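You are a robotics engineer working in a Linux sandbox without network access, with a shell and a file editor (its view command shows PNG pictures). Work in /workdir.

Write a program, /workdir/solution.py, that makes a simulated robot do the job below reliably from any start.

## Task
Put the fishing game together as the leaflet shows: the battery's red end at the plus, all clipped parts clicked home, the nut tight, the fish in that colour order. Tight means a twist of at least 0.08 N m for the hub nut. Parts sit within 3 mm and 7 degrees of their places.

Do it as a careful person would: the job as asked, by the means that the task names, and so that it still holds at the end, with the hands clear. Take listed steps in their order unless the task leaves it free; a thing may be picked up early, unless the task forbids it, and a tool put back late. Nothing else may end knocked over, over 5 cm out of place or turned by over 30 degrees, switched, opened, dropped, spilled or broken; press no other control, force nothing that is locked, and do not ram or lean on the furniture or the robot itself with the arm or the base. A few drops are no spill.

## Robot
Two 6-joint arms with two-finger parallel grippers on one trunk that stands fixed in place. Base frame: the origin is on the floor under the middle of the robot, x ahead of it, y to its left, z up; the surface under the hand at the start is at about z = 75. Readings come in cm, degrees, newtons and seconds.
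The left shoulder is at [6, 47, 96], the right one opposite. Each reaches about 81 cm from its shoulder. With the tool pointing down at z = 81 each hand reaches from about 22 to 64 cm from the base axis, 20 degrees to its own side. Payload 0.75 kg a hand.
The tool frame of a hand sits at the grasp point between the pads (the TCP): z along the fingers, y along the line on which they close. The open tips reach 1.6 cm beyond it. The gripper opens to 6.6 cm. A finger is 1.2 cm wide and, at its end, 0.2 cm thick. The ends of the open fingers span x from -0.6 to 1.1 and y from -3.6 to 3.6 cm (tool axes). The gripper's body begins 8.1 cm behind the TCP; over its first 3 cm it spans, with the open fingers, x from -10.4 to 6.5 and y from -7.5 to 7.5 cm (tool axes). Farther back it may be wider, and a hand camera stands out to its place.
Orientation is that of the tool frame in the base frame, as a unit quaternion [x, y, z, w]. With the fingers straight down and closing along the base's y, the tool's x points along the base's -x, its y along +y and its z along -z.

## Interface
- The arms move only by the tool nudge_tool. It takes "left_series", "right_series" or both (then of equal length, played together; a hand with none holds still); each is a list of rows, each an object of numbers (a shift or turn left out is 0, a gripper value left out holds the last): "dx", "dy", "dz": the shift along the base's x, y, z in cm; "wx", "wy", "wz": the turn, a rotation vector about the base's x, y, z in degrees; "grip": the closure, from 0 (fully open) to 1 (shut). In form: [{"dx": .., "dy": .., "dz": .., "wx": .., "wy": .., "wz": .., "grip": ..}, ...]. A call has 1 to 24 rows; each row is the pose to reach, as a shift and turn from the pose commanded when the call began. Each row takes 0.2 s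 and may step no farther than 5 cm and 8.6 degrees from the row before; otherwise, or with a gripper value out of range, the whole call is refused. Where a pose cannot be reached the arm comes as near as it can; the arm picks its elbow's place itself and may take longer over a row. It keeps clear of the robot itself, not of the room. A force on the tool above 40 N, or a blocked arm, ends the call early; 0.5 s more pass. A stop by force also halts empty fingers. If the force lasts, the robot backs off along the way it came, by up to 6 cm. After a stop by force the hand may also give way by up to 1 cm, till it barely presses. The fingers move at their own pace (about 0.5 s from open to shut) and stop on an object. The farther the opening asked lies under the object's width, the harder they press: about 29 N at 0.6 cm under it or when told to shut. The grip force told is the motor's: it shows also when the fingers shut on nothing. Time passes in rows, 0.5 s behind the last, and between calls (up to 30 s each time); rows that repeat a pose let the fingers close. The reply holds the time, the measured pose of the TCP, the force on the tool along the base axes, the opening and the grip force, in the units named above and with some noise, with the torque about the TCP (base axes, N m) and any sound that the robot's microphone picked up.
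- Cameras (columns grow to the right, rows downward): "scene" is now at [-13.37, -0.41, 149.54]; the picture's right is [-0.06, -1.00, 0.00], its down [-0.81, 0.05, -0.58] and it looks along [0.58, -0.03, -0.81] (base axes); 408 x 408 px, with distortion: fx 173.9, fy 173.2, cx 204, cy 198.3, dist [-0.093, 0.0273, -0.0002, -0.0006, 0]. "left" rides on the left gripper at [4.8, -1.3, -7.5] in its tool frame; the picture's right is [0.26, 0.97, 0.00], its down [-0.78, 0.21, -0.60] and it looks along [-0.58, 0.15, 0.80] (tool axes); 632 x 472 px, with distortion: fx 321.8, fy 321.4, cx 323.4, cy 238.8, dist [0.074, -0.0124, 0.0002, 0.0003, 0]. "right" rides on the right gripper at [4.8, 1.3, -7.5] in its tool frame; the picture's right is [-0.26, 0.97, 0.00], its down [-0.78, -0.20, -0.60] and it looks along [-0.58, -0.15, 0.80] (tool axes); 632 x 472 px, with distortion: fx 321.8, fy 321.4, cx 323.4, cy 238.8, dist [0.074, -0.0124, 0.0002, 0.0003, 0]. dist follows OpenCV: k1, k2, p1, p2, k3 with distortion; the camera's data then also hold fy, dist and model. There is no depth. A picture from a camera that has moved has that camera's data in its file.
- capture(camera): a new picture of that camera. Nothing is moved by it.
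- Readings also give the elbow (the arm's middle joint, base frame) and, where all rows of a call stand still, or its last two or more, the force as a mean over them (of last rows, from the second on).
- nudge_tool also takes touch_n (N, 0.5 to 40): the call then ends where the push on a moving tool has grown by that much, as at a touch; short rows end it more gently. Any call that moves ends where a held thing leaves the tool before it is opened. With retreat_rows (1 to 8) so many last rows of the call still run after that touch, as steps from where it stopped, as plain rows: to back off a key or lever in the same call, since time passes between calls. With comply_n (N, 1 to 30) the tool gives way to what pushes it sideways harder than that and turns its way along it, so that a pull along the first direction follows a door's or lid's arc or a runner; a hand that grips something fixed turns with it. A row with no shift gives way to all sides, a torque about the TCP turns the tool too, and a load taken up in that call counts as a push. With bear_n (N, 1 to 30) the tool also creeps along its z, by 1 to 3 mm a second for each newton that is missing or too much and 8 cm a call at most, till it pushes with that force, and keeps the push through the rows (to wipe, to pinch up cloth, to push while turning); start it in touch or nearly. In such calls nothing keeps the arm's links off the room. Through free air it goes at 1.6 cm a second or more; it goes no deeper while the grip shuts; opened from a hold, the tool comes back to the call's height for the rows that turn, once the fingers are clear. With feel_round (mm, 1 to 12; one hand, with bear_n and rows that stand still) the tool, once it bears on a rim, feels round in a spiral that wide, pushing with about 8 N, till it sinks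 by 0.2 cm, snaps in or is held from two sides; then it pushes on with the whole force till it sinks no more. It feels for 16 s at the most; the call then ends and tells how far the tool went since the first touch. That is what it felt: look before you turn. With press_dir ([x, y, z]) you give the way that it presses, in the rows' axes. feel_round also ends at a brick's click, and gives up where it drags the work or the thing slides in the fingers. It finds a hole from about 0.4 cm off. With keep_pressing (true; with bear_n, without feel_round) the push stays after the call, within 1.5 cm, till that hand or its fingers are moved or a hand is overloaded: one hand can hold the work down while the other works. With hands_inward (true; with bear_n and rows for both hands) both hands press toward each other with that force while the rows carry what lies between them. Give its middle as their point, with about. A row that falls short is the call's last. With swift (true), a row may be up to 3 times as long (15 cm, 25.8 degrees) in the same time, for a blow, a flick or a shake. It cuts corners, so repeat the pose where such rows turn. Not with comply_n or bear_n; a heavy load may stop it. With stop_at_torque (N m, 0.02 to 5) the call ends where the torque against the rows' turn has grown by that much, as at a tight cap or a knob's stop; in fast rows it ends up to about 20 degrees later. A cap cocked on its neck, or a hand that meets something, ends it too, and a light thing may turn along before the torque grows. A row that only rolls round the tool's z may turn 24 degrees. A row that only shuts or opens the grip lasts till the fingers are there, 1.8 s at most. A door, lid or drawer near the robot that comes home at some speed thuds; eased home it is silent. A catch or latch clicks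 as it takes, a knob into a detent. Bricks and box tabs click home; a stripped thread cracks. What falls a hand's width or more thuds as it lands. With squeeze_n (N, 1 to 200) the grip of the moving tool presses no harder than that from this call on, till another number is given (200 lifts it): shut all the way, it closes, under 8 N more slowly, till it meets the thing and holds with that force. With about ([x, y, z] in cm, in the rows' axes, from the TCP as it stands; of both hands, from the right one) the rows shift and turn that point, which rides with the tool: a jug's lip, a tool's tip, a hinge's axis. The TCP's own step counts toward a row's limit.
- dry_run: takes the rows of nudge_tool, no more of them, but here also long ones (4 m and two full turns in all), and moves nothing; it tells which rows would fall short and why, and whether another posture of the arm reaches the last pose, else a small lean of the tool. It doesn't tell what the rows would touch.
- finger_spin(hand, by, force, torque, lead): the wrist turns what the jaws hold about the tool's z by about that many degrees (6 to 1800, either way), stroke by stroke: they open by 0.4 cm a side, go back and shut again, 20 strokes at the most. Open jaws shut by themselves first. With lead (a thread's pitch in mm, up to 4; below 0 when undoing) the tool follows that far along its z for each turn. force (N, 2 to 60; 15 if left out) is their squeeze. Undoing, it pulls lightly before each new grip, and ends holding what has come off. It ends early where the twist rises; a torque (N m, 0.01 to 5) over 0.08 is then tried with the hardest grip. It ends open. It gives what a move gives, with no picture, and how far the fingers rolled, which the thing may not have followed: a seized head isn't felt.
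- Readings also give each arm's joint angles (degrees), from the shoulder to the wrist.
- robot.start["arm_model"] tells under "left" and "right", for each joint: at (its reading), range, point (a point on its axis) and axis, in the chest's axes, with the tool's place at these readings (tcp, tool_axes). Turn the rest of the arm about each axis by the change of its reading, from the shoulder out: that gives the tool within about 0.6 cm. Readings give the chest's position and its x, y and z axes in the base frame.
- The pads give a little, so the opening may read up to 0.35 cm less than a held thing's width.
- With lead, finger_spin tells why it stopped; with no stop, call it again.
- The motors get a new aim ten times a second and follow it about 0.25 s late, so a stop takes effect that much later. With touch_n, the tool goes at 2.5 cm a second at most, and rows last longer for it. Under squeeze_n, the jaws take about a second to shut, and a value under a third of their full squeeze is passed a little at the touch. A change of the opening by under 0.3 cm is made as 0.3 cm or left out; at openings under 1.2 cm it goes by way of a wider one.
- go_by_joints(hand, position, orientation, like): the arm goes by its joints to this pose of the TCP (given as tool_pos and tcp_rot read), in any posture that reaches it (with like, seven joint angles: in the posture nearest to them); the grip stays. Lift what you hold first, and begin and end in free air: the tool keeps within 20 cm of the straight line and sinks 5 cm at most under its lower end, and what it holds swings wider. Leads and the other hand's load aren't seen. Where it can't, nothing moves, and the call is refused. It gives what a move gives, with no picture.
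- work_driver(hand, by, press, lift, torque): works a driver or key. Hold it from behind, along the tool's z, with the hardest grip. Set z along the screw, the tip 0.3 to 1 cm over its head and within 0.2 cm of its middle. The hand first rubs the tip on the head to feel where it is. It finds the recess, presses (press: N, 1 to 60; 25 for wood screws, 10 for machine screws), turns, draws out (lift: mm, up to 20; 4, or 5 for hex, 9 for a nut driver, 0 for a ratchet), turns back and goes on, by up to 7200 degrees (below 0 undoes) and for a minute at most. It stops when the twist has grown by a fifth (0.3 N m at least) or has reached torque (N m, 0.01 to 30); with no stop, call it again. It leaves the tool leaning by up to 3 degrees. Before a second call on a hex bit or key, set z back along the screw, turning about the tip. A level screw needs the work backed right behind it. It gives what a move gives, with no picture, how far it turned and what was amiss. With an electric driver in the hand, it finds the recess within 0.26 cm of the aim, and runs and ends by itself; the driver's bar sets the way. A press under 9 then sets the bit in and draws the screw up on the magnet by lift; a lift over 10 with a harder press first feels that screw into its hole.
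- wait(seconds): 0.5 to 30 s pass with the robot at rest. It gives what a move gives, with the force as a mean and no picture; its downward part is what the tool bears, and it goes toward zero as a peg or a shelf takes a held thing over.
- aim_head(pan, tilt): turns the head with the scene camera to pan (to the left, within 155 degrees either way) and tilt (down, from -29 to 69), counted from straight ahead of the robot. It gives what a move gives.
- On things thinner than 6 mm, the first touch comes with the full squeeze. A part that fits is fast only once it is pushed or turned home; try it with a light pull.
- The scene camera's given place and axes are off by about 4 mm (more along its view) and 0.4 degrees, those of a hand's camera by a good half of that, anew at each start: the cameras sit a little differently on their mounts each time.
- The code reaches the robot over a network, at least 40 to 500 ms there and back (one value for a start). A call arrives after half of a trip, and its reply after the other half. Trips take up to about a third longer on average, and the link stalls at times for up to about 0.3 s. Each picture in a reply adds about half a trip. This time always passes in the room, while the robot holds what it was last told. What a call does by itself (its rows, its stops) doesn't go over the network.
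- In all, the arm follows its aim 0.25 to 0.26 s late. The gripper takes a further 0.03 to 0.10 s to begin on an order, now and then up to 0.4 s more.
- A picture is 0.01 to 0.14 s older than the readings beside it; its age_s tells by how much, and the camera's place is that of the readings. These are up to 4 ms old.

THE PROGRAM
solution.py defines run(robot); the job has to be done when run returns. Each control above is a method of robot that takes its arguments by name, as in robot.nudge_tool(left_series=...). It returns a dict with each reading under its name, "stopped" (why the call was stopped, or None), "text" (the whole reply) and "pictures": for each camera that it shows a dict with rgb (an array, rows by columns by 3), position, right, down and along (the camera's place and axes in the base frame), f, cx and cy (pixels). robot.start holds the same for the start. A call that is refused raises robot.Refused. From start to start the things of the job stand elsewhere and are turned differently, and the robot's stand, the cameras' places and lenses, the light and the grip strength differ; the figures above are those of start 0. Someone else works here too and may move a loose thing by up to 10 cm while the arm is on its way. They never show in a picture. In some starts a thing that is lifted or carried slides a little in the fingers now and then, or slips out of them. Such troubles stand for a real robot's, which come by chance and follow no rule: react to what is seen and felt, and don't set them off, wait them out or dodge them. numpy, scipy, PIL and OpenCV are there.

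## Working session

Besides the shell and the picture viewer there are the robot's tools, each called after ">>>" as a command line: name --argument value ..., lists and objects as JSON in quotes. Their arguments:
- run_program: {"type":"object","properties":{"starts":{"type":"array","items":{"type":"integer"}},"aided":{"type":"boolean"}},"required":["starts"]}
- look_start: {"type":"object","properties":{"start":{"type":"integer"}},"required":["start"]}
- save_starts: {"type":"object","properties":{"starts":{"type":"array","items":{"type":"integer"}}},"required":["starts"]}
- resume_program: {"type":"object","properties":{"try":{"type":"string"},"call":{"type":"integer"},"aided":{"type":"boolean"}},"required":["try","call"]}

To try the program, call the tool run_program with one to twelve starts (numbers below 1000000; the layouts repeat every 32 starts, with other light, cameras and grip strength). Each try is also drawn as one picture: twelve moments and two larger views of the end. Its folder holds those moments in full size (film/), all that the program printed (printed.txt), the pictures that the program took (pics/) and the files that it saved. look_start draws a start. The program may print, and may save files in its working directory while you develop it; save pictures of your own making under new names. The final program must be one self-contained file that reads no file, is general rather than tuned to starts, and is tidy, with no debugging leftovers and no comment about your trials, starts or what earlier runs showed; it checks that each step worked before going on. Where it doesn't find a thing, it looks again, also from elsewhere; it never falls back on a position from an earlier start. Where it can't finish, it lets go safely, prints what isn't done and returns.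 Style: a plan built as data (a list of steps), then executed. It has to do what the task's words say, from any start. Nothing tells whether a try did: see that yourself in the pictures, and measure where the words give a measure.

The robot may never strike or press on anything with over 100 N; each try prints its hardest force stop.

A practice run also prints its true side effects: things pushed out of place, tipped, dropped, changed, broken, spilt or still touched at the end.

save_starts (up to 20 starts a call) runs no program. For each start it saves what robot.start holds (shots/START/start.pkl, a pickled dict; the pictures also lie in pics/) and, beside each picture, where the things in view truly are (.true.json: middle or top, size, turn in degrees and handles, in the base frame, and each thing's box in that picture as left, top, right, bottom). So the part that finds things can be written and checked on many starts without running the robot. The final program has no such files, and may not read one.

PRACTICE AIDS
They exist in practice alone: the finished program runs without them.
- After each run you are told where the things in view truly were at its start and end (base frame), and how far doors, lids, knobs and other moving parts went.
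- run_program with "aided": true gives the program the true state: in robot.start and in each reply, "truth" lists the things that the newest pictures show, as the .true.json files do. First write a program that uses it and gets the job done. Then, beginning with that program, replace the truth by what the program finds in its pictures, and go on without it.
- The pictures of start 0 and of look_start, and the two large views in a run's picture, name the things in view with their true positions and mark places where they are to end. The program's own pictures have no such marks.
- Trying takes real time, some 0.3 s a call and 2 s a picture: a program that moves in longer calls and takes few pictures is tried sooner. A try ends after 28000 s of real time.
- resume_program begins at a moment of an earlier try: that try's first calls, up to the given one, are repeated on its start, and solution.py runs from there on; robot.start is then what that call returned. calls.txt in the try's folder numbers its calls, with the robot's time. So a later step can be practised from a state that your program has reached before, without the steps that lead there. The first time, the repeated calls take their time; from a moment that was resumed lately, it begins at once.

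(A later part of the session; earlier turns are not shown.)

>>> run_program --starts '[0,5,16,8,18,20]' --aided true

```text
start 0: the program ran to its end; ended at 687 s after 375 calls; force stops 0; side effects: none; picture: runs/032_start0/film.png
truly, at the start (base frame, cm): pond turntable middle [45.3, 20.5, 77.8], turned -90.0 degrees; red fish middle [47.9, -29.6, 78.1], turned -90.0 degrees; yellow fish middle [35.1, -23.4, 78.1], turned -68.0 degrees; white fish middle [61.1, -31.3, 76.7], turned -10.0 degrees; red fish middle [43.5, -35.2, 78.1], turned -90.0 degrees; yellow fish middle [47.9, -35.2, 78.1], turned -90.0 degrees; white fish middle [43.5, -29.6, 78.1], turned -90.0 degrees; red fish middle [52.3, -24.0, 78.1], turned -90.0 degrees; yellow fish middle [56.2, -38.1, 76.7], turned 159.0 degrees; white fish middle [47.9, -24.0, 78.1], turned -90.0 degrees; game battery middle [31.3, 20.0, 77.6], turned -90.0 degrees; geared motor middle [49.4, -41.7, 76.7], turned 105.0 degrees; drive cog middle [29.7, 33.1, 75.6], turned 120.0 degrees; motor housing middle [37.5, -34.0, 77.4], turned -90.0 degrees; fishing rod middle [31.3, -30.0, 77.5], turned -90.0 degrees; fishing rod middle [27.7, -30.0, 77.5], turned -90.0 degrees
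truly, at the end (base frame, cm): pond turntable middle [41.2, -1.1, 80.0], turned -90.0 degrees; red fish middle [47.9, -29.6, 78.1], turned -90.0 degrees; yellow fish middle [35.1, -23.4, 78.1], turned -68.0 degrees; white fish middle [61.1, -31.3, 76.7], turned -10.0 degrees; red fish middle [43.5, -35.2, 78.1], turned -90.0 degrees; yellow fish middle [47.9, -35.2, 78.1], turned -90.0 degrees; white fish middle [43.5, -29.6, 78.1], turned -90.0 degrees; red fish middle [52.3, -24.0, 78.1], turned -90.0 degrees; yellow fish middle [56.2, -38.1, 76.7], turned 159.0 degrees; white fish middle [47.9, -24.0, 78.1], turned -90.0 degrees; motor housing middle [41.3, -13.7, 79.4], turned -90.0 degrees; hub nut middle [36.3, 10.9, 77.7], turned 150.0 degrees; fishing rod middle [31.3, -30.0, 77.5], turned -90.0 degrees; fishing rod middle [27.7, -30.0, 77.5], turned -90.0 degrees
truly, parts that move: test button slides from 0 (shut) to 3 (open) mm: -0 at the start, -0 to -0 on the way, -0 at the end
the cog is not where it should be; trying again
the nut is not where it should be; trying again
the nut is not where it should be; trying again
the nut is not where it should be; trying again
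the nut is not where it should be; trying again
the nut is not where it should be; trying again
the nut is not where it should be; trying again
the nut is not where it should be; trying again
Stopped: the nut could not be fitted. Not done: nut (set_in), nut (tighten), red fish (set_in), yellow fish (set_in), white fish (set_in), red fish (set_in), yellow fish (set_in), white fish (set_in), red fish (set_in), yellow fish (set_in), white fish (set_in), rod (clip_in), rod (clip_in)

start 5: the program ran to its end; ended at 1149 s after 679 calls; force stops 0; side effects: none; picture: runs/032_start5/film.png
truly, at the start (base frame, cm): pond turntable middle [50.3, 30.5, 77.8], turned -90.0 degrees; red fish middle [52.9, -19.6, 78.1], turned -90.0 degrees; yellow fish middle [47.3, -11.5, 78.1], turned -153.0 degrees; white fish middle [57.3, -19.6, 78.1], turned -90.0 degrees; red fish middle [48.5, -25.2, 78.1], turned -90.0 degrees; yellow fish middle [52.9, -25.2, 78.1], turned -90.0 degrees; white fish middle [48.5, -19.6, 78.1], turned -90.0 degrees; red fish middle [62.5, -12.7, 76.2], turned 27.0 degrees; yellow fish middle [62.4, -28.5, 76.7], turned -104.0 degrees; white fish middle [52.9, -14.0, 78.1], turned -90.0 degrees; game battery middle [36.3, 30.0, 77.6], turned -90.0 degrees; geared motor middle [42.7, -14.0, 77.7], turned -90.0 degrees; motor housing middle [42.5, -24.0, 77.4], turned -90.0 degrees; hub nut middle [30.1, 16.1, 76.3], turned 156.0 degrees; fishing rod middle [36.3, -20.0, 77.5], turned -90.0 degrees; fishing rod middle [32.7, -20.0, 77.5], turned -90.0 degrees
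truly, at the end (base frame, cm): pond turntable middle [46.3, 8.7, 80.0], turned -91.0 degrees; red fish middle [46.3, 2.8, 80.6], turned 174.0 degrees; yellow fish middle [50.1, 4.1, 80.6], turned 121.0 degrees; white fish middle [57.3, -19.6, 78.1], turned -90.0 degrees; red fish middle [51.6, 11.6, 80.6], turned 177.0 degrees; yellow fish middle [48.5, 14.3, 80.6], turned 79.0 degrees; white fish middle [52.3, 7.6, 80.6], turned 68.0 degrees; red fish middle [62.5, -12.7, 76.2], turned 27.0 degrees; yellow fish middle [62.4, -28.5, 76.7], turned -104.0 degrees; white fish middle [44.4, 14.3, 80.6], turned 169.0 degrees; drive cog middle [46.3, -0.4, 79.4], turned 47.0 degrees; motor housing middle [46.3, -3.8, 79.4], turned -90.0 degrees; hub nut middle [46.3, 8.8, 82.1], turned -1.0 degrees; fishing rod middle [36.3, -20.0, 77.5], turned -90.0 degrees; fishing rod middle [32.7, -20.0, 77.5], turned -90.0 degrees
no grip gets the red fish to its place; trying again
no grip gets the red fish to its place; trying again
no grip gets the red fish to its place; trying again
no grip gets the red fish to its place; trying again
no grip gets the red fish to its place; trying again
no grip gets the red fish to its place; trying again
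no grip gets the red fish to its place; trying again
Stopped: the red fish could not be fitted. Not done: red fish (set_in), yellow fish (set_in), white fish (set_in), rod (clip_in), rod (clip_in)

start 16: the program ran to its end; ended at 1261 s after 743 calls; force stops 0; side effects: none; picture: runs/032_start16/film.png
truly, at the start (base frame, cm): pond turntable middle [50.3, 25.5, 77.8], turned -90.0 degrees; red fish middle [52.9, -24.6, 78.1], turned -90.0 degrees; yellow fish middle [48.5, -19.0, 78.1], turned -90.0 degrees; white fish middle [57.3, -24.6, 78.1], turned -90.0 degrees; red fish middle [48.5, -30.2, 78.1], turned -90.0 degrees; yellow fish middle [52.5, -32.8, 78.1], turned -98.0 degrees; white fish middle [48.5, -24.6, 78.1], turned -90.0 degrees; red fish middle [57.3, -19.0, 78.1], turned -90.0 degrees; yellow fish middle [59.7, -32.7, 78.1], turned 136.0 degrees; white fish middle [52.9, -19.0, 78.1], turned -90.0 degrees; game battery middle [36.3, 25.0, 77.6], turned -90.0 degrees; geared motor middle [32.6, 6.3, 77.5], turned 88.0 degrees; drive cog middle [33.8, 28.8, 77.0], turned 162.0 degrees; motor housing middle [44.0, -37.0, 76.9], turned -6.0 degrees; hub nut middle [30.0, 20.9, 76.3], turned 87.0 degrees; fishing rod middle [36.3, -25.0, 77.5], turned -90.0 degrees
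truly, at the end (base frame, cm): pond turntable middle [46.2, 3.8, 80.0], turned -91.0 degrees; red fish middle [46.2, -2.2, 80.6], turned -103.0 degrees; yellow fish middle [48.4, 9.4, 80.6], turned -157.0 degrees; white fish middle [42.4, -0.8, 80.6], turned -104.0 degrees; red fish middle [51.4, 6.7, 80.6], turned 128.0 degrees; yellow fish middle [40.3, 2.9, 80.6], turned -170.0 degrees; white fish middle [52.2, 2.7, 80.6], turned -128.0 degrees; red fish middle [41.1, 6.8, 80.6], turned -155.0 degrees; yellow fish middle [50.1, -0.8, 80.6], turned 56.0 degrees; white fish middle [44.3, 9.5, 80.6], turned -115.0 degrees; geared motor middle [46.2, -6.8, 78.4], turned -90.0 degrees; drive cog middle [46.2, -5.4, 79.4], turned -165.0 degrees; motor housing middle [46.2, -8.8, 79.4], turned -90.0 degrees; hub nut middle [46.2, 3.8, 82.1], turned -74.0 degrees; fishing rod middle [37.0, -1.0, 79.6], turned -90.0 degrees; fishing rod middle [55.4, -1.0, 79.6], turned -90.0 degrees
The fishing game is put together.

start 8: the program ran to its end; ended at 1262 s after 727 calls; force stops 0; side effects: none; picture: runs/032_start8/film.png
truly, at the start (base frame, cm): pond turntable middle [55.3, 30.5, 77.8], turned -90.0 degrees; red fish middle [57.9, -19.6, 78.1], turned -90.0 degrees; yellow fish middle [53.5, -14.0, 78.1], turned -90.0 degrees; white fish middle [62.3, -19.6, 78.1], turned -90.0 degrees; red fish middle [48.9, -24.5, 78.1], turned 156.0 degrees; yellow fish middle [57.9, -25.2, 78.1], turned -90.0 degrees; white fish middle [53.5, -19.6, 78.1], turned -90.0 degrees; red fish middle [62.3, -14.0, 78.1], turned -90.0 degrees; yellow fish middle [66.1, -27.6, 76.7], turned 0.0 degrees; white fish middle [57.9, -14.0, 78.1], turned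 -90.0 degrees; game battery middle [41.3, 30.0, 77.6], turned -90.0 degrees; geared motor middle [37.8, -3.4, 77.5], turned -98.0 degrees; drive cog middle [46.2, 41.8, 75.6], turned 172.0 degrees; motor housing middle [52.8, -32.2, 76.7], turned -165.0 degrees; hub nut middle [36.6, 21.2, 77.1], turned 27.0 degrees; fishing rod middle [41.3, -20.0, 77.5], turned -90.0 degrees
truly, at the end (base frame, cm): pond turntable middle [51.3, 8.8, 80.0], turned -91.0 degrees; red fish middle [56.5, 11.7, 80.6], turned 67.0 degrees; yellow fish middle [53.4, 14.5, 80.6], turned 19.0 degrees; white fish middle [47.5, 4.2, 80.6], turned -60.0 degrees; red fish middle [51.3, 2.8, 80.6], turned -112.0 degrees; yellow fish middle [55.2, 4.1, 80.6], turned -42.0 degrees; white fish middle [57.3, 7.6, 80.6], turned -138.0 degrees; red fish middle [46.2, 11.9, 80.6], turned -101.0 degrees; yellow fish middle [45.4, 7.8, 80.6], turned 88.0 degrees; white fish middle [49.4, 14.4, 80.6], turned -123.0 degrees; geared motor middle [51.3, -1.8, 78.4], turned -91.0 degrees; drive cog middle [51.3, -0.3, 79.4], turned -158.0 degrees; motor housing middle [51.3, -3.8, 79.4], turned -90.0 degrees; hub nut middle [51.3, 8.8, 82.1], turned -120.0 degrees; fishing rod middle [42.1, 4.0, 79.6], turned -90.0 degrees; fishing rod middle [60.5, 4.0, 79.6], turned -90.0 degrees
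The fishing game is put together.

start 18: the program ran to its end; ended at 2699 s after 1203 calls; force stops 0; side effects: none; picture: runs/032_start18/film.png
truly, at the start (base frame, cm): pond turntable middle [40.3, 30.5, 77.8], turned -90.0 degrees; red fish middle [42.9, -19.6, 78.1], turned -90.0 degrees; yellow fish middle [38.5, -14.0, 78.1], turned -90.0 degrees; white fish middle [47.3, -19.6, 78.1], turned -90.0 degrees; red fish middle [38.5, -25.2, 78.1], turned -90.0 degrees; yellow fish middle [42.9, -25.2, 78.1], turned -90.0 degrees; white fish middle [38.5, -19.6, 78.1], turned -90.0 degrees; red fish middle [47.3, -14.0, 78.1], turned -90.0 degrees; yellow fish middle [59.7, -25.1, 76.2], turned -85.0 degrees; white fish middle [42.9, -14.0, 78.1], turned -90.0 degrees; game battery middle [26.3, 30.0, 77.6], turned -90.0 degrees; geared motor middle [31.3, -15.1, 77.5], turned -106.0 degrees; drive cog middle [29.3, 35.1, 77.0], turned -11.0 degrees; motor housing middle [32.5, -24.0, 77.4], turned -90.0 degrees; hub nut middle [22.4, 16.4, 77.1], turned 105.0 degrees; fishing rod middle [26.3, -20.0, 77.5], turned -90.0 degrees
truly, at the end (base frame, cm): pond turntable middle [36.3, 8.9, 80.0], turned -93.0 degrees; red fish middle [41.6, 11.5, 80.6], turned -122.0 degrees; yellow fish middle [39.9, 4.1, 80.6], turned 37.0 degrees; white fish middle [42.2, 7.5, 80.6], turned -112.0 degrees; red fish middle [36.0, 2.9, 80.6], turned 175.0 degrees; yellow fish middle [38.6, 14.4, 80.6], turned 169.0 degrees; white fish middle [32.2, 4.6, 80.6], turned 169.0 degrees; red fish middle [31.3, 12.2, 80.6], turned 151.0 degrees; yellow fish middle [30.3, 8.2, 80.6], turned 152.0 degrees; white fish middle [34.6, 14.5, 80.6],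 turned -19.0 degrees; motor housing middle [36.3, -3.7, 79.4], turned -90.0 degrees; hub nut middle [36.3, 8.8, 82.1], turned 148.0 degrees; fishing rod middle [26.3, -20.0, 77.5], turned -90.0 degrees; fishing rod middle [22.7, -20.0, 77.5], turned -90.0 degrees
the yellow fish has turned in the fingers; trying again
the yellow fish has turned in the fingers; putting it down as it is
the yellow fish has turned in the fingers; trying again
the yellow fish has turned in the fingers; putting it down as it is
the yellow fish has turned in the fingers; trying again
the yellow fish has turned in the fingers; putting it down as it is
the yellow fish has turned in the fingers; trying again
the white fish does not sit at its place; trying again
Stopped: no white fish is to be found. Not done: white fish (set_in), rod (clip_in), rod (clip_in)

start 20: the program ran to its end; ended at 1358 s after 711 calls; force stops 0; side effects: none; picture: runs/032_start20/film.png
truly, at the start (base frame, cm): pond turntable middle [45.3, 30.5, 77.8], turned -90.0 degrees; red fish middle [47.9, -19.6, 78.1], turned -90.0 degrees; yellow fish middle [43.5, -14.0, 78.1], turned -90.0 degrees; white fish middle [52.3, -19.6, 78.1], turned -90.0 degrees; red fish middle [43.5, -25.2, 78.1], turned -90.0 degrees; yellow fish middle [47.9, -25.2, 78.1], turned -90.0 degrees; white fish middle [43.5, -19.6, 78.1], turned -90.0 degrees; red fish middle [52.3, -14.0, 78.1], turned -90.0 degrees; yellow fish middle [52.3, -25.2, 78.1], turned -90.0 degrees; white fish middle [47.9, -14.0, 78.1], turned -90.0 degrees; game battery middle [31.3, 30.0, 77.6], turned -90.0 degrees; geared motor middle [37.7, -14.0, 77.7], turned -90.0 degrees; drive cog middle [45.7, 43.8, 75.8], turned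 -173.0 degrees; motor housing middle [37.5, -24.0, 77.4], turned -90.0 degrees; hub nut middle [26.5, 19.8, 77.1], turned -105.0 degrees; fishing rod middle [31.3, -20.0, 77.5], turned -90.0 degrees
truly, at the end (base frame, cm): pond turntable middle [41.3, 8.8, 80.0], turned -90.0 degrees; red fish middle [46.4, 11.8, 80.6], turned 8.0 degrees; yellow fish middle [45.1, 4.2, 80.6], turned -141.0 degrees; white fish middle [37.4, 4.2, 80.6], turned -160.0 degrees; red fish middle [36.2, 11.8, 80.6], turned -114.0 degrees; yellow fish middle [35.4, 7.7, 80.6], turned -105.0 degrees; white fish middle [39.3, 14.4, 80.6], turned -172.0 degrees; red fish middle [41.3, 2.9, 80.6], turned -157.0 degrees; yellow fish middle [43.4, 14.5, 80.6], turned -151.0 degrees; white fish middle [47.2, 7.8, 80.6], turned -140.0 degrees; drive cog middle [41.3, -0.4, 79.4], turned -113.0 degrees; motor housing middle [41.3, -3.8, 79.4], turned -90.0 degrees; hub nut middle [41.3, 8.8, 82.1], turned 149.0 degrees; fishing rod middle [32.1, 4.0, 79.6], turned -90.0 degrees; fishing rod middle [50.5, 4.0, 79.6], turned -90.0 degrees
the cog is not where it should be; trying again
the cog is not where it should be; trying again
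The fishing game is put together.
```

```bash
cd /workdir; ls; ls runs | tail -12; wc -l src/*.py; python3 sm.py 032 | head -150
```

```text
__pycache__
al.py
an1.py
an2.py
an3.py
an4.py
ba.py
build.py
cache.py
calls.py
chain.py
dev.py
dev_run.py
ed.py
ex.py
fitk.py
kba.py
kin.py
lay.py
lib.py
meas.py
mont.py
nutlog.py
ortho.py
pics
rec.py
replay.py
runs
shots
sm.py
snap.py
solution.py
src
start0
t1.py
t10.py
t11.py
t12.py
t13.py
t14.py
t15.py
t16.py
t17.py
t18.py
t19.py
t2.py
t20.py
t21.py
t22.py
t23.py
t24.py
t25.py
t26.py
t27.py
t28.py
t29.py
t3.py
t30.py
t31.py
t32.py
t33.py
t4.py
t5.py
t6.py
t7.py
t8.py
t9.py
tools.py
v
vw.py
029_start10
030_start10
031_start0
031_start16
031_start2
031_start5
032_start0
032_start16
032_start18
032_start20
032_start5
032_start8
  198 src/a_geometry.py
  145 src/b_shapes.py
  154 src/c_vision.py
  397 src/d_arm.py
  182 src/e_parts.py
  168 src/ef_finding.py
  172 src/f_bench.py
  453 src/g_job.py
 1869 total
032_start0 survey 174.3 END 686.8 legs 17 yaw  nut [] | Stopped: the nut could not be fitted. Not done: nut (set_in), nut (tig
     [41] the cog is not where it should be
     [78] the nut is not where it should be
     [85] the nut is not where it should be
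     [92] the nut is not where it should be
     [99] the nut is not where it should be
     [106] the nut is not where it should be
     [113] the nut is not where it should be
     [120] the nut is not where it should be
032_start5 survey 190.6 END 1148.5 legs 16 yaw -0.4 nut [('2190', '-0.1'), ('2214', '0.18')] | Stopped: the red fish could not be fitted. Not done: red fish (set_in)
     [161] no grip gets the red fish to its place
     [166] no grip gets the red fish to its place
     [171] no grip gets the red fish to its place
     [176] no grip gets the red fish to its place
     [181] no grip gets the red fish to its place
     [186] no grip gets the red fish to its place
     [191] no grip gets the red fish to its place
032_start8 survey 214.7 END 1262.3 legs 23 yaw -0.1 nut [('2220', '0.15'), ('2244', '0.21')] | The fishing game is put together.
032_start16 survey 204.6 END 1261.1 legs 21 yaw -0.5 nut [('2178', '0.14'), ('2202', '0.21')] | The fishing game is put together.
032_start18 survey 321.1 END 2698.3 legs 22 yaw -2.7 nut [('2178', '0.18'), ('2202', '0.14')] | Stopped: no white fish is to be found. Not done: white fish (set_in), 
     [168] the yellow fish has turned in the fingers
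     [170] STOP stopped in row 16 (right hand): the force on the tool changed by as much as was asked
     [179] the yellow fish has turned in the fingers
     [181] STOP stopped in row 15 (right hand): the force on the tool changed by as much as was asked
     [190] the yellow fish has turned in the fingers
     [192] STOP stopped in row 16 (right hand): the force on the tool changed by as much as was asked
     [201] the yellow fish has turned in the fingers
     [222] the white fish does not sit at its place
032_start20 survey 204.5 END 1357.5 legs 23 yaw 0.6 nut [('2178', '-0.03'), ('2202', '0.18')] | The fishing game is put together.
     [29] the cog is not where it should be
     [43] the cog is not where it should be
```

```bash
cd /workdir; cat src/a_geometry.py src/b_shapes.py src/c_vision.py
```

```text
import itertools
from collections import Counter, namedtuple
from functools import cached_property, lru_cache

import cv2
import numpy as np
from scipy.ndimage import gaussian_filter, maximum_filter
from scipy.optimize import least_squares
from scipy.spatial import ConvexHull
from scipy.spatial.transform import Rotation

cv2.setNumThreads(1)
DEG = np.pi / 180
X, Y, Z = np.eye(3)


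class Trouble(Exception):
    """A step did not go as it should."""


class Lost(Trouble):
    """Trying again won't help."""


# ---------------------------------------------------------------- poses

def turn(vector):
    return cv2.Rodrigues(np.asarray(vector, float))[0]


def turn_vector(rotation):
    return Rotation.from_matrix(rotation).as_rotvec()


def pose(place=(0, 0, 0), rotation=np.eye(3)):
    out = np.zeros(np.shape(rotation)[:-2] + (4, 4))
    out[..., :3, :3], out[..., :3, 3], out[..., 3, 3] = rotation, place, 1
    return out


def inverse(p):
    back = np.swapaxes(p[..., :3, :3], -1, -2)
    return pose(-(back @ p[..., :3, 3:])[..., 0], back)


def twisted(twist):
    return pose(twist[:3], turn(twist[3:]))


def twist_of(p):
    return np.r_[p[:3, 3], turn_vector(p[:3, :3])]


def gap(a, b):
    """The shift and the turn that lead from pose b to pose a."""
    twist = turn_vector(a[..., :3, :3] @ np.swapaxes(b[..., :3, :3], -1, -2))
    return np.concatenate([a[..., :3, 3] - b[..., :3, 3], twist], -1)


def shifted(p, shift):
    place = p[..., :3, 3] + shift
    return pose(place, np.broadcast_to(p[..., :3, :3], place.shape + (3,)))


def spun(p, vector, about=None):
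    """The pose turned about a point, by default its own origin."""
    about = p[:3, 3] if about is None else about
    rotation = turn(vector)
    return pose(about + rotation @ (p[:3, 3] - about), rotation @ p[:3, :3])


def carry(p, points):
    return points @ np.swapaxes(p[..., :3, :3], -1, -2) + p[..., None, :3, 3]


def norm(v):
    return np.sqrt((np.asarray(v) ** 2).sum(-1))


def unit(v):
    return v / np.maximum(norm(v), 1e-12)[..., None]


def angle_between(a, b):
    return np.arccos(np.clip((unit(a) * unit(b)).sum(-1), -1, 1))


def swing(a, b):
    """The smallest turn that takes direction a to direction b."""
    axis = np.cross(a, b)
    if norm(axis) < 1e-9:
        axis = np.cross(a, [.6, .8, .01])
    return unit(axis) * angle_between(a, b)


def heading(angle):
    return np.stack([np.cos(angle), np.sin(angle), np.zeros_like(angle)], -1)


# ---------------------------------------------------------------- shapes

class Solid:
    """A convex piece of one paint: its planes, and its edges with the normals on both sides."""

    def __init__(self, points, paint):
        self.paint = paint
        hull = ConvexHull(points)
        self.corners = hull.points[hull.vertices]
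        self.planes = np.unique(hull.equations.round(6), axis=0)
        self.centre = (self.corners.min(0) + self.corners.max(0)) / 2
        self.radius = norm(self.corners - self.centre).max()
        face, corner = np.nonzero(hull.neighbors > np.arange(len(hull.neighbors))[:, None])
        normals = np.stack([hull.equations[face, :3], hull.equations[hull.neighbors[face, corner], :3]], 1)
        ends = hull.points[hull.simplices[face[:, None], (corner[:, None] + [1, 2]) % 3]]
        bent = angle_between(normals[:, 0], normals[:, 1]) > 1e-3
        self.ends, self.normals = ends[bent], normals[bent]


def box(xs, ys, zs, paint):
    return Solid(list(itertools.product(xs, ys, zs)), paint)


def ring_points(profile, at=(0, 0, 0), axis=2, sides=28):
    around = heading(np.arange(sides) * 2 * np.pi / sides)
    points = np.concatenate([around * radius + Z * height for height, radius in profile])
    return np.roll(points, axis - 2, 1) + at


def lathe(profile, paint, at=(0, 0, 0), axis=2, sides=28):
    """A solid of revolution from (height, radius) pairs."""
    return Solid(ring_points(profile, at, axis, sides), paint)


def disc(radius, height, paint, at=(0, 0, 0)):
    return lathe([(height - .01, radius), (height + .004, radius)], paint, at)


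class Shape:
    """Solids that move together, with points along their edges."""

    def __init__(self, solids, spacing=.15):
        self.solids = solids
        self.corners = np.concatenate([s.corners for s in solids])
        self.radius, self.size = norm(self.corners).max(), np.ptp(self.corners, axis=0)
        self.centres = np.array([s.centre for s in solids])
        self.radii = np.array([s.radius for s in solids])
        ends = np.concatenate([s.ends for s in solids])
        counts = np.floor(norm(ends[:, 1] - ends[:, 0]) / spacing + np.random.default_rng(0).random(len(ends)))
        edge = np.repeat(np.arange(len(ends)), counts.astype(int))
        share = (np.arange(len(edge)) - np.searchsorted(edge, edge) + .5) / counts[edge]
        span = ends[edge, 1] - ends[edge, 0]
        self.points, self.tangents = ends[edge, 0] + span * share[:, None], unit(span)
        self.normals = np.concatenate([s.normals for s in solids])[edge]
        self.creased = angle_between(self.normals[:, 0], self.normals[:, 1]) > 40 * DEG

    def contains(self, points, margin=0):
        return np.any([(points @ s.planes[:, :3].T + s.planes[:, 3] < margin).all(-1) for s in self.solids], 0)

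    def scatter(self, deepest, farthest):
        """Points spread evenly between two distances from the surface."""
        low, high = self.corners.min(0) - farthest, self.corners.max(0) + farthest
        points = np.random.default_rng(0).uniform(low, high, (3000, 3))
        return points[self.contains(points, farthest) & ~self.contains(points, deepest)][:200]

    @cached_property
    def inner(self):
        return self.scatter(-9, 0)

    def cast(self, origin, rays):
        """Depth, paint (-1 for a miss) and normal where unit rays first meet the shape."""
        depth, paint, normal = np.full(len(rays), np.inf), np.full(len(rays), -1), np.zeros((len(rays), 3))
        centres = self.centres - origin
        near = (centres @ rays.T) ** 2 > ((centres ** 2).sum(1) - self.radii ** 2)[:, None]
        for solid, chosen in zip(self.solids, near):
            chosen = np.flatnonzero(chosen)
            if len(chosen):
                slope = rays[chosen] @ solid.planes[:, :3].T + 1e-12
                reach = -(solid.planes[:, :3] @ origin + solid.planes[:, 3]) / slope
                entries = np.where(slope < 0, reach, 0)
                face = entries.argmax(1)
                entry = entries[np.arange(len(face)), face]
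                hit = (entry > 0) & (entry < depth[chosen]) & (entry < np.where(slope > 0, reach, np.inf).min(1))
                chosen = chosen[hit]
                depth[chosen], paint[chosen], normal[chosen] = entry[hit], solid.paint, solid.planes[face[hit], :3]
        return depth, paint, normal


def cast(bodies, origin, rays):
    """Shape.cast over several (shape, pose) pairs."""
    depth, paint, normal = np.full(len(rays), np.inf), np.full(len(rays), -1), np.zeros((len(rays), 3))
    for shape, where in bodies:
        rotation = where[:3, :3]
        d, p, n = shape.cast((origin - where[:3, 3]) @ rotation, rays @ rotation)
        nearer = d < depth
        depth[nearer], paint[nearer], normal[nearer] = d[nearer], p[nearer], n[nearer] @ rotation.T
    return depth, paint, normal


# ---------------------------------------------------------------- the things, in cm
# The work frame has its origin on the table under the middle of the blue base, x away from the robot and z up.

WOOD, BLUE, LABEL, RED, YELLOW, WHITE, ORANGE, GREEN, LIME, TEAL, CREAM, STEEL, BLACK, MOUTH, HOLLOW, TABLE = range(16)
BOARD_TOP, BAY_FLOOR, BASE_TOP, TABLE_EDGE = 1.4, 2.05, 3.4, -18
SPINDLE = np.array([0, 3.8, 0])
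POND_HOLES = 6 * heading((np.arange(9) * 40 - 90) * DEG)


def rounded_box(low, high, radius, paint):
    ball = ring_points([(radius * np.sin(a), radius * np.cos(a)) for a in np.arange(-90, 91, 30) * DEG], sides=12)
    inner = itertools.product(*zip(np.add(low, radius), np.subtract(high, radius)))
    return Solid(np.concatenate([ball + corner for corner in inner]).round(6), paint)


def block(x, y, half_x, half_y, zs, paint):
    return box((x - half_x, x + half_x), (y - half_y, y + half_y), zs, paint)


def base_wing(side):
    arc = 3 * heading(np.linspace(0, 90, 9) * DEG)[:, :2] + [7.37, 10.47]
    outline = np.r_[arc, arc * [1, -1], [[2.69, 13.47], [2.69, -13.47]]]
    return Solid([(side * x, y, z) for x, y in outline for z in (BOARD_TOP, BASE_TOP)], BLUE)


def rod_clips(x):
    for y, inner, outer, floor in ((-8.7, .65, .92, 4.0), (-4.3, .65, .92, 4.0), (5.8, .31, .55, 4.3)):
        yield block(x, y, inner, .3, (BASE_TOP, floor), BLUE)
        for side in (-1, 1):
            yield box((x + side * inner, x + side * outer), (y - .3, y + .3), (BASE_TOP, 4.9), BLUE)


BASE = Shape([
    base_wing(1), base_wing(-1),
    box((-2.69, 2.69), (-4.47, 13.47), (BOARD_TOP, BASE_TOP), BLUE),
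    box((-2.69, 2.69), (-13.47, -12.8), (BOARD_TOP, BASE_TOP), BLUE),
    box((-2.69, 2.69), (-12.8, -4.47), (BOARD_TOP, BAY_FLOOR), BLUE),
    box((-6.99, -3.98), (-12.51, -5.5), (3.45, 3.46), LABEL),
    block(1.08, -11, .56, .5, (BAY_FLOOR - .01, BAY_FLOOR + .004), RED),
], spacing=.25)
FITTINGS = Shape([
    lathe([(BASE_TOP, 1.4), (3.5, 1.4)], BLUE, SPINDLE),
    lathe([(3.5, .39), (6.3, .39)], BLUE, SPINDLE),
    lathe([(6.3, .3), (7.6, .3)], STEEL, SPINDLE),
    *rod_clips(-9.2), *rod_clips(9.2),
    *[block(x, y, .25, .25, (BAY_FLOOR, 3.7), BLUE) for x in (-2.42, 2.42) for y in (-5.2, -12.55)],
    *[block(x, y, .2, .15, (BAY_FLOOR, 3.1), BLUE) for x in (-1.9, 1.9) for y in (-10.1, -11.9)],
    *[block(0, y, 1.35, .1, (BAY_FLOOR, 2.4), BLUE) for y in (-4.65, -8.95)],
    *[block(x, y, .1, .4, (BAY_FLOOR, 2.4), BLUE) for x in (-1.25, 1.25) for y in (-5.15, -8.45)],
    block(5.5, -9.3, .5, 1.1, (BASE_TOP, 3.42), BLACK), block(5.5, -8.7, .35, .35, (BASE_TOP, 3.9), WHITE),
])
BOARD = Shape([
    box((-15.3, 13.7), (-35.5, 35.5), (0, BOARD_TOP), WOOD), box((TABLE_EDGE, 42), (-62, 62), (-3, 0), TABLE),
    *[block(x, y, .55, 1, (BOARD_TOP, 2.4), WOOD) for x in (-11, 11) for y in (-8.5, 8.5)],
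    *[block(0, y, 1, .55, (BOARD_TOP, 2.4), WOOD) for y in (-14.1, 14.1)],
    box((.5, 12.7), (-31.9, -17.3), (BOARD_TOP, 2.2), WOOD),
    *[block(x, y, .9, .25, (BOARD_TOP, 2.5), WOOD) for x in (-10, -13.6) for y in (-18.3, -28.2, -32.5)],
    *[block(x, 25, .25, 1, (BOARD_TOP, 2.6), WOOD) for x in (-8.3, -11.85)],
], spacing=.5)

# Room kept free for the leaflet, for the toys behind the board and for the switch.
CLUTTER = Shape([
    Solid([(x, y, z) for x, z in ((15.5, 0), (23, 26), (42, 26), (42, 0)) for y in (16.5, 62)], WHITE),
    box((15, 30), (-13, 1), (0, 9), GREEN), lathe([(0, 4.6), (2, 4.6), (3.3, 3.6)], HOLLOW, (22.9, -19.8, 0)),
    box((29, 42), (-55, 17), (0, 11), HOLLOW), block(5.5, -9.1, .8, 1.4, (0, 4.3), HOLLOW),
], spacing=5)
PLATFORM = Shape([box((-30, 18.5), (-75, 75), (79, 83.4), BLACK)], spacing=10)


def fish_shape(paint):
    return Shape([
        lathe([(-.45, .87), (0, 1.22), (.69, 1.29), (1.2, 1.26), (1.78, 1.17)], paint),
        lathe([(-1.7, .74), (-1.55, .88), (-.45, .88)], paint),
        disc(.55, 1.78, MOUTH),
    ])


def tooth_pair(angle):
    corners = [(a * radius, b * half, z) for radius, half in ((1.31, .05), (1.07, .155))
               for a, b, z in itertools.product((-1, 1), (-1, 1), (-.6, .02))]
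    return Solid(corners @ turn(Z * angle), ORANGE)


MOTOR = Shape([
    box((-1.09, 1.09), (-.37, 2), (-1.35, .44), CREAM),
    rounded_box((-.97, -1.97, -1.33), (.97, -.37, .3), .33, STEEL),
    lathe([(.44, .16), (1.35, .16)], STEEL, (0, 1.44, 0), sides=12),
])
COG = Shape([
    lathe([(-.6, 1.1), (.02, 1.1)], ORANGE), lathe([(.02, .58), (.57, .58)], ORANGE),
    *[tooth_pair(k * 22.5 * DEG) for k in range(8)], disc(.21, .57, HOLLOW), disc(.21, -.596, HOLLOW),
], spacing=.1)
NUT = Shape([
    lathe([(-.37, 1.27), (.71, 1.27)], WHITE), lathe([(-.7, .78), (-.37, .78)], WHITE),
    disc(.32, .71, HOLLOW), disc(.32, -.696, HOLLOW),
], spacing=.1)
BATTERY = Shape([lathe([(-2.45, .7), (.97, .7)], BLACK), lathe([(.97, .7), (2.32, .7)], RED)])
ROD = Shape([
    lathe([(-8.6, .6), (-2.4, .6)], ORANGE), lathe([(-2.4, .24), (7.6, .24)], ORANGE, sides=16),
    lathe([(4.1, .25), (5.7, .25)], WHITE, sides=16), lathe([(7.6, .44), (8.6, .44)], STEEL, sides=16),
], spacing=.2)
HOUSING = Shape([
    box((-2.93, 2.93), (-4.26, 4.26), (.8, 1), GREEN), box((-2.93, 2.93), (-4.26, -4.06), (-1, 1), GREEN),
    *[block(x, 0, .1, 4.26, (-1, 1), GREEN) for x in (-2.83, 2.83)],
    disc(1.28, 1.11, LIME, (.8, 1.98, 0)), disc(1.09, 1.11, LIME, (-1.1, -.83, 0)), disc(.9, 1.11, LIME, (1.2, -2.62, 0)),
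], spacing=.2)
TURNTABLE = Shape([
    lathe([(-.28, 7.72), (.17, 7.72)], TEAL, sides=72), lathe([(-1.4, 7.89), (-.28, 7.89)], TEAL, sides=72),
    lathe([(.17, 1.58), (1.4, 1.58)], TEAL), disc(.42, 1.4, HOLLOW),
    *[disc(.98, .17, HOLLOW, hole) for hole in POND_HOLES],
], spacing=.25)


# A finger in the tool frame, by its sections: z, from x, to x, and its two faces beyond half the opening.
FINGER = np.array([(1.6, -.15, .85, 0, .15), (-4.05, -2.15, 2.06, .5, 2.5), (-5.2, -2.6, 2.8, .5, 2.6),
                   (-7.5, -2.6, 2.8, .3, 2.6)])
PAD = np.array([.35, 0, 1.3])
WIDEST = 6.6


def finger_section(z, opening):
    x0, x1, inner, outer = (np.interp(-z, -FINGER[:, 0], column) for column in FINGER.T[1:])
    return (x0, x1), (opening / 2 + inner, opening / 2 + outer)


def lattice(xs, ys, zs, spacing):
    """Points on the faces of a box."""
    axes = [np.linspace(min(v), max(v), int(np.ceil(np.ptp(v) / spacing)) + 1) for v in (xs, ys, zs)]
    points = np.stack(np.meshgrid(*axes), -1).reshape(-1, 3)
    spread = np.ptp(points, axis=0) > 0
    return points[(((points == points.min(0)) | (points == points.max(0))) & spread).any(1)]


@lru_cache(maxsize=None)
def hand_points(opening):
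    """Points on the fingertips, on the rest of the fingers and on the hand behind them."""
    def fingers(heights, spacing):
        points = np.concatenate([lattice(*finger_section(z, opening), [z], spacing) for z in heights])
        return np.r_[points, points * [1, -1, 1]]
    body = [lattice((-2.4, 2.2), (-7.5, 7.5), (-7.5, -10), 2.5), lattice((3, 6.4), (-2.3, 2.3), (-7.4, -9), 2.4),
            lattice((-10.4, -3), (-2.2, 2.2), (-10, -14.5), 2.5), lattice((-3, 3), (-3, 3), (-12, -24), 3)]
    return (fingers((1.6, 1.3, .9, .4, -.2), .45), fingers((-1, -1.9, -2.9, -4, -5.2, -6.4), 1.3),
            np.concatenate(body))


# ---------------------------------------------------------------- pictures

# Per paint: log(R/G) and log(B/G) at its palest and at its deepest, their scatter, and its range of log brightness.
PAINTS = np.array([
    (.13, -.27, .25, -.5, .045, 3.6, 5.4), (-.22, .24, -.56, .5, .06, 3.4, 5.3), (.02, -.5, .12, -1.05, .07, 3.9, 5.5),
    (.7, -.05, 1.15, -.25, .17, 3.5, 5.2), (.1, -.7, .26, -1.65, .07, 3.6, 5.4), (.01, -.01, .1, -.16, .04, 4.1, 5.6),
    (.38, -.35, .72, -1.05, .07, 3.5, 5.3), (-.3, -.3, -.72, -.62, .08, 3.4, 5.3), (-.17, -.33, -.36, -.7, .07, 4, 5.4),
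    (-.5, .07, -.92, .08, .07, 3.6, 5.3), (0, 0, .1, -.18, .045, 3.8, 5.6), (-.08, .08, .12, -.22, .05, 3.6, 5.6),
    (-.04, .04, .06, -.08, .06, 2.5, 4.7), (.05, 0, .6, 0, .1, 3.3, 5.5), (-1, .1, .6, -.8, .5, 2, 4.6),
    (.06, -.26, .3, -.85, .04, 3, 5.5)], np.float32)
Outline = namedtuple('Outline', 'points pixels across paints weights')


def colour_features(rgb):
    logs = np.log(np.asarray(rgb, np.float32) + 8)
    return np.stack([logs[..., 0] - logs[..., 1], logs[..., 2] - logs[..., 1], logs.mean(-1)], -1)


def likeness(features, paint, tolerance=5):
    """From 1 for the very colour of a paint down to 0."""
    red, blue, light = np.moveaxis(features, -1, 0)
    pale_red, pale_blue, deep_red, deep_blue, scatter, darkest, lightest = np.moveaxis(PAINTS[paint], -1, 0)
    red, blue, deep_red, deep_blue = red - pale_red, blue - pale_blue, deep_red - pale_red, deep_blue - pale_blue
    depth = ((red * deep_red + blue * deep_blue) / (deep_red ** 2 + deep_blue ** 2)).clip(0, 1)
    distance = ((red - depth * deep_red) ** 2 + (blue - depth * deep_blue) ** 2) / (scatter ** 2 + 6 * np.exp(-2 * light))
    distance += ((light - light.clip(darkest, lightest)) / .25) ** 2
    return 1 / (1 + (distance / tolerance) ** 2)


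def unlike_wood(features):
    return (1 - likeness(features, WOOD, 2.5)) * (1 - likeness(features, TABLE, 2.5))


@lru_cache(maxsize=3)
def straightening(fx, fy, cx, cy, dist, size):
    matrix = np.array([[fx, 0, cx], [0, fy, cy], [0, 0, 1]])
    return cv2.initUndistortRectifyMap(matrix, np.array(dist), None, matrix, size, cv2.CV_32FC2)[0]


def camera_pose(shot):
    return pose(shot['position'], Rotation.from_matrix(np.c_[shot['right'], shot['down'], shot['along']]).as_matrix())


class View:
    """A picture without distortion, and the pose of its camera."""

    def __init__(self, shot, where, tint=0):
        self.where, self.tint = where, tint
        self.focal = np.array([shot['f'], shot.get('fy', shot['f'])])
        self.centre = np.array([shot['cx'], shot['cy']])
        self.size = shot['rgb'].shape[1::-1]
        lookup = straightening(*self.focal, *self.centre, tuple(shot.get('dist', [0] * 5)), self.size)
        self.image = cv2.remap(np.ascontiguousarray(shot['rgb']), lookup, None, cv2.INTER_CUBIC)
        self.open = np.zeros(shot['rgb'].shape[:2], np.uint8)
        self.open[3:-3, 3:-3] = 1
        self.open = cv2.remap(self.open, lookup, None, cv2.INTER_NEAREST)

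    def project(self, points):
        local = (points - self.where[:3, 3]) @ self.where[:3, :3]
        return local[..., :2] / np.maximum(local[..., 2:], .3) * self.focal + self.centre

    def rays(self, pixels):
        return unit(np.c_[(pixels - self.centre) / self.focal, np.ones(len(pixels))]) @ self.where[:3, :3].T

    def shows(self, pixels):
        column, row = np.clip(pixels + .5, 0, np.subtract(self.size, 1)).astype(int).T
        return (self.open[row, column] > 0).T

    def colours(self, pixels):
        grid = pixels.reshape(len(pixels), -1, 2).astype(np.float32)
        return cv2.remap(self.image, grid, None, cv2.INTER_LINEAR).reshape(*pixels.shape[:-1], 3).astype(np.float32)

    def features(self, rgb):
        return colour_features(rgb) - self.tint

    def outline(self, shape, where, others=(), most=260):
        """Where edges of the shape should show, and which paints lie on their two sides."""
        eye = self.where[:3, 3]
        facing = np.einsum('nki,ni->nk', shape.normals, (eye - where[:3, 3]) @ where[:3, :3] - shape.points) > 0
        chosen = np.flatnonzero((facing[:, 0] != facing[:, 1]) | (facing[:, 0] & shape.creased))
        points = carry(where, shape.points[chosen])
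        pixels = self.project(points)
        along = self.project(points + shape.tangents[chosen] @ where[:3, :3].T * .01) - pixels
        keep = np.flatnonzero(self.shows(pixels))
        keep = keep[np.linspace(0, len(keep) - 1, min(len(keep), most)).astype(int)]
        points, pixels, along = points[keep], pixels[keep], along[keep]
        across = unit(along[:, ::-1] * [1, -1])
        probes = np.concatenate([pixels - 1.5 * across, pixels + 1.5 * across, pixels])
        depth, paint, normal = cast([(shape, where), *others], eye, self.rays(probes))
        depth, paint, normal = np.minimum(depth, 1e3).reshape(3, -1), paint.reshape(3, -1), normal.reshape(3, -1, 3)
        distance = norm(points - eye)
        marked = (paint[0] != paint[1]) | ((normal[0] * normal[1]).sum(1) < .8) | (abs(depth[0] - depth[1]) > 1)
        keep = marked & (depth[2] > distance - .06) & (paint[:2].max(0) >= 0)
        weights = np.minimum(norm(along) * distance / self.focal[0] * 100, 1)
        return Outline(points[keep], pixels[keep], across[keep], paint[:2, keep].T, weights[keep])

    def search(self, outline, reach):
        """Offsets of the edges found across each outline point, and how well each one suits its paints."""
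        steps = np.arange(-reach - 3, reach + 4)
        line = outline.pixels[:, None] + steps[:, None] * outline.across[:, None]
        aside = 1.3 * outline.across[:, None, ::-1] * [1, -1]
        rgb = (self.colours(line - aside) + self.colours(line) + self.colours(line + aside)) / 3
        change = norm(rgb[:, 4:-1] - rgb[:, 2:-3]), norm(rgb[:, 3:-2] - rgb[:, 1:-4]), norm(rgb[:, 5:] - rgb[:, 3:-2])
        middle, before, after = change
        offsets = steps[3:-2] + (after - before) / np.maximum(2 * (2 * middle - before - after), 1e-3)
        contrast = (middle / (4 + .07 * rgb[:, 3:-2].mean(-1))) ** 2
        features = self.features(rgb)
        sides = features[:, 1:-4], features[:, 5:]
        first, second = outline.paints[:, :1], outline.paints[:, 1:]
        suits = 1
        for side, paint, other in ((sides[0], first, second), (sides[1], second, first)):
            own, foreign = likeness(side, paint, 12), likeness(side, other)
            suits = suits * np.where(paint < 0, 1 - .7 * foreign, .03 + .97 * own)
        peak = (middle > before) & (middle >= after) & self.shows(line[:, 3:-2])
        return offsets, peak * suits * contrast / (2 + contrast)

    def slopes(self, outline, about):
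        """Pixels that each edge moves per shift and turn (about a point) of the shape."""
        local = (outline.points - self.where[:3, 3]) @ self.where[:3, :3]
        flat = outline.across * self.focal / local[:, 2:]
        pull = np.c_[flat, -(flat * local[:, :2]).sum(1) / local[:, 2]] @ self.where[:3, :3].T
        return np.c_[pull, np.cross(outline.points - about, pull)]


Fit = namedtuple('Fit', 'where score firmness')


def fit_pose(shape, start, views, leeway, reaches=(10, 5, 3), others=(), most=260):
    """Draw the shape's edges onto those in the views. leeway: how far it may stray, as a 6 x 6 covariance."""
    where, stiffness = start, np.linalg.inv(leeway)
    for reach in reaches:
        seen = [(view, outline) for view in views for outline in [view.outline(shape, where, others, most)]
                if len(outline.points)]
        if not seen:
            return Fit(where, 0., np.zeros((6, 6)))
        slopes = np.concatenate([view.slopes(outline, where[:3, 3]) for view, outline in seen])
        weights = np.concatenate([outline.weights for _, outline in seen])
        offsets, evidence = map(np.concatenate, zip(*[view.search(outline, reach) for view, outline in seen]))
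        home = np.r_[start[:3, 3] - where[:3, 3], turn_vector(start[:3, :3] @ where[:3, :3].T)]
        step = np.zeros(6)
        for blur in np.geomspace(reach / 2, max(reach / 6, .8), 5):
            pull = evidence * np.exp(-.5 * ((offsets - (slopes @ step)[:, None]) / blur) ** 2)
            total = pull.sum(1) + 1e-9
            weighted = slopes.T * (weights * total / (total + .1) / blur ** 2 / 4)
            firmness = weighted @ slopes
            step = np.linalg.solve(firmness + stiffness, weighted @ ((pull * offsets).sum(1) / total) + stiffness @ home)
        where = shifted(spun(where, step[3:]), step[:3])
    return Fit(where, float(pull.max(1) @ weights / (weights.sum() + 5)), firmness)


def leeway(shift, angle):
    return np.diag(np.r_[np.broadcast_to(shift, 3), np.broadcast_to(angle, 3) * DEG] ** 2)
```

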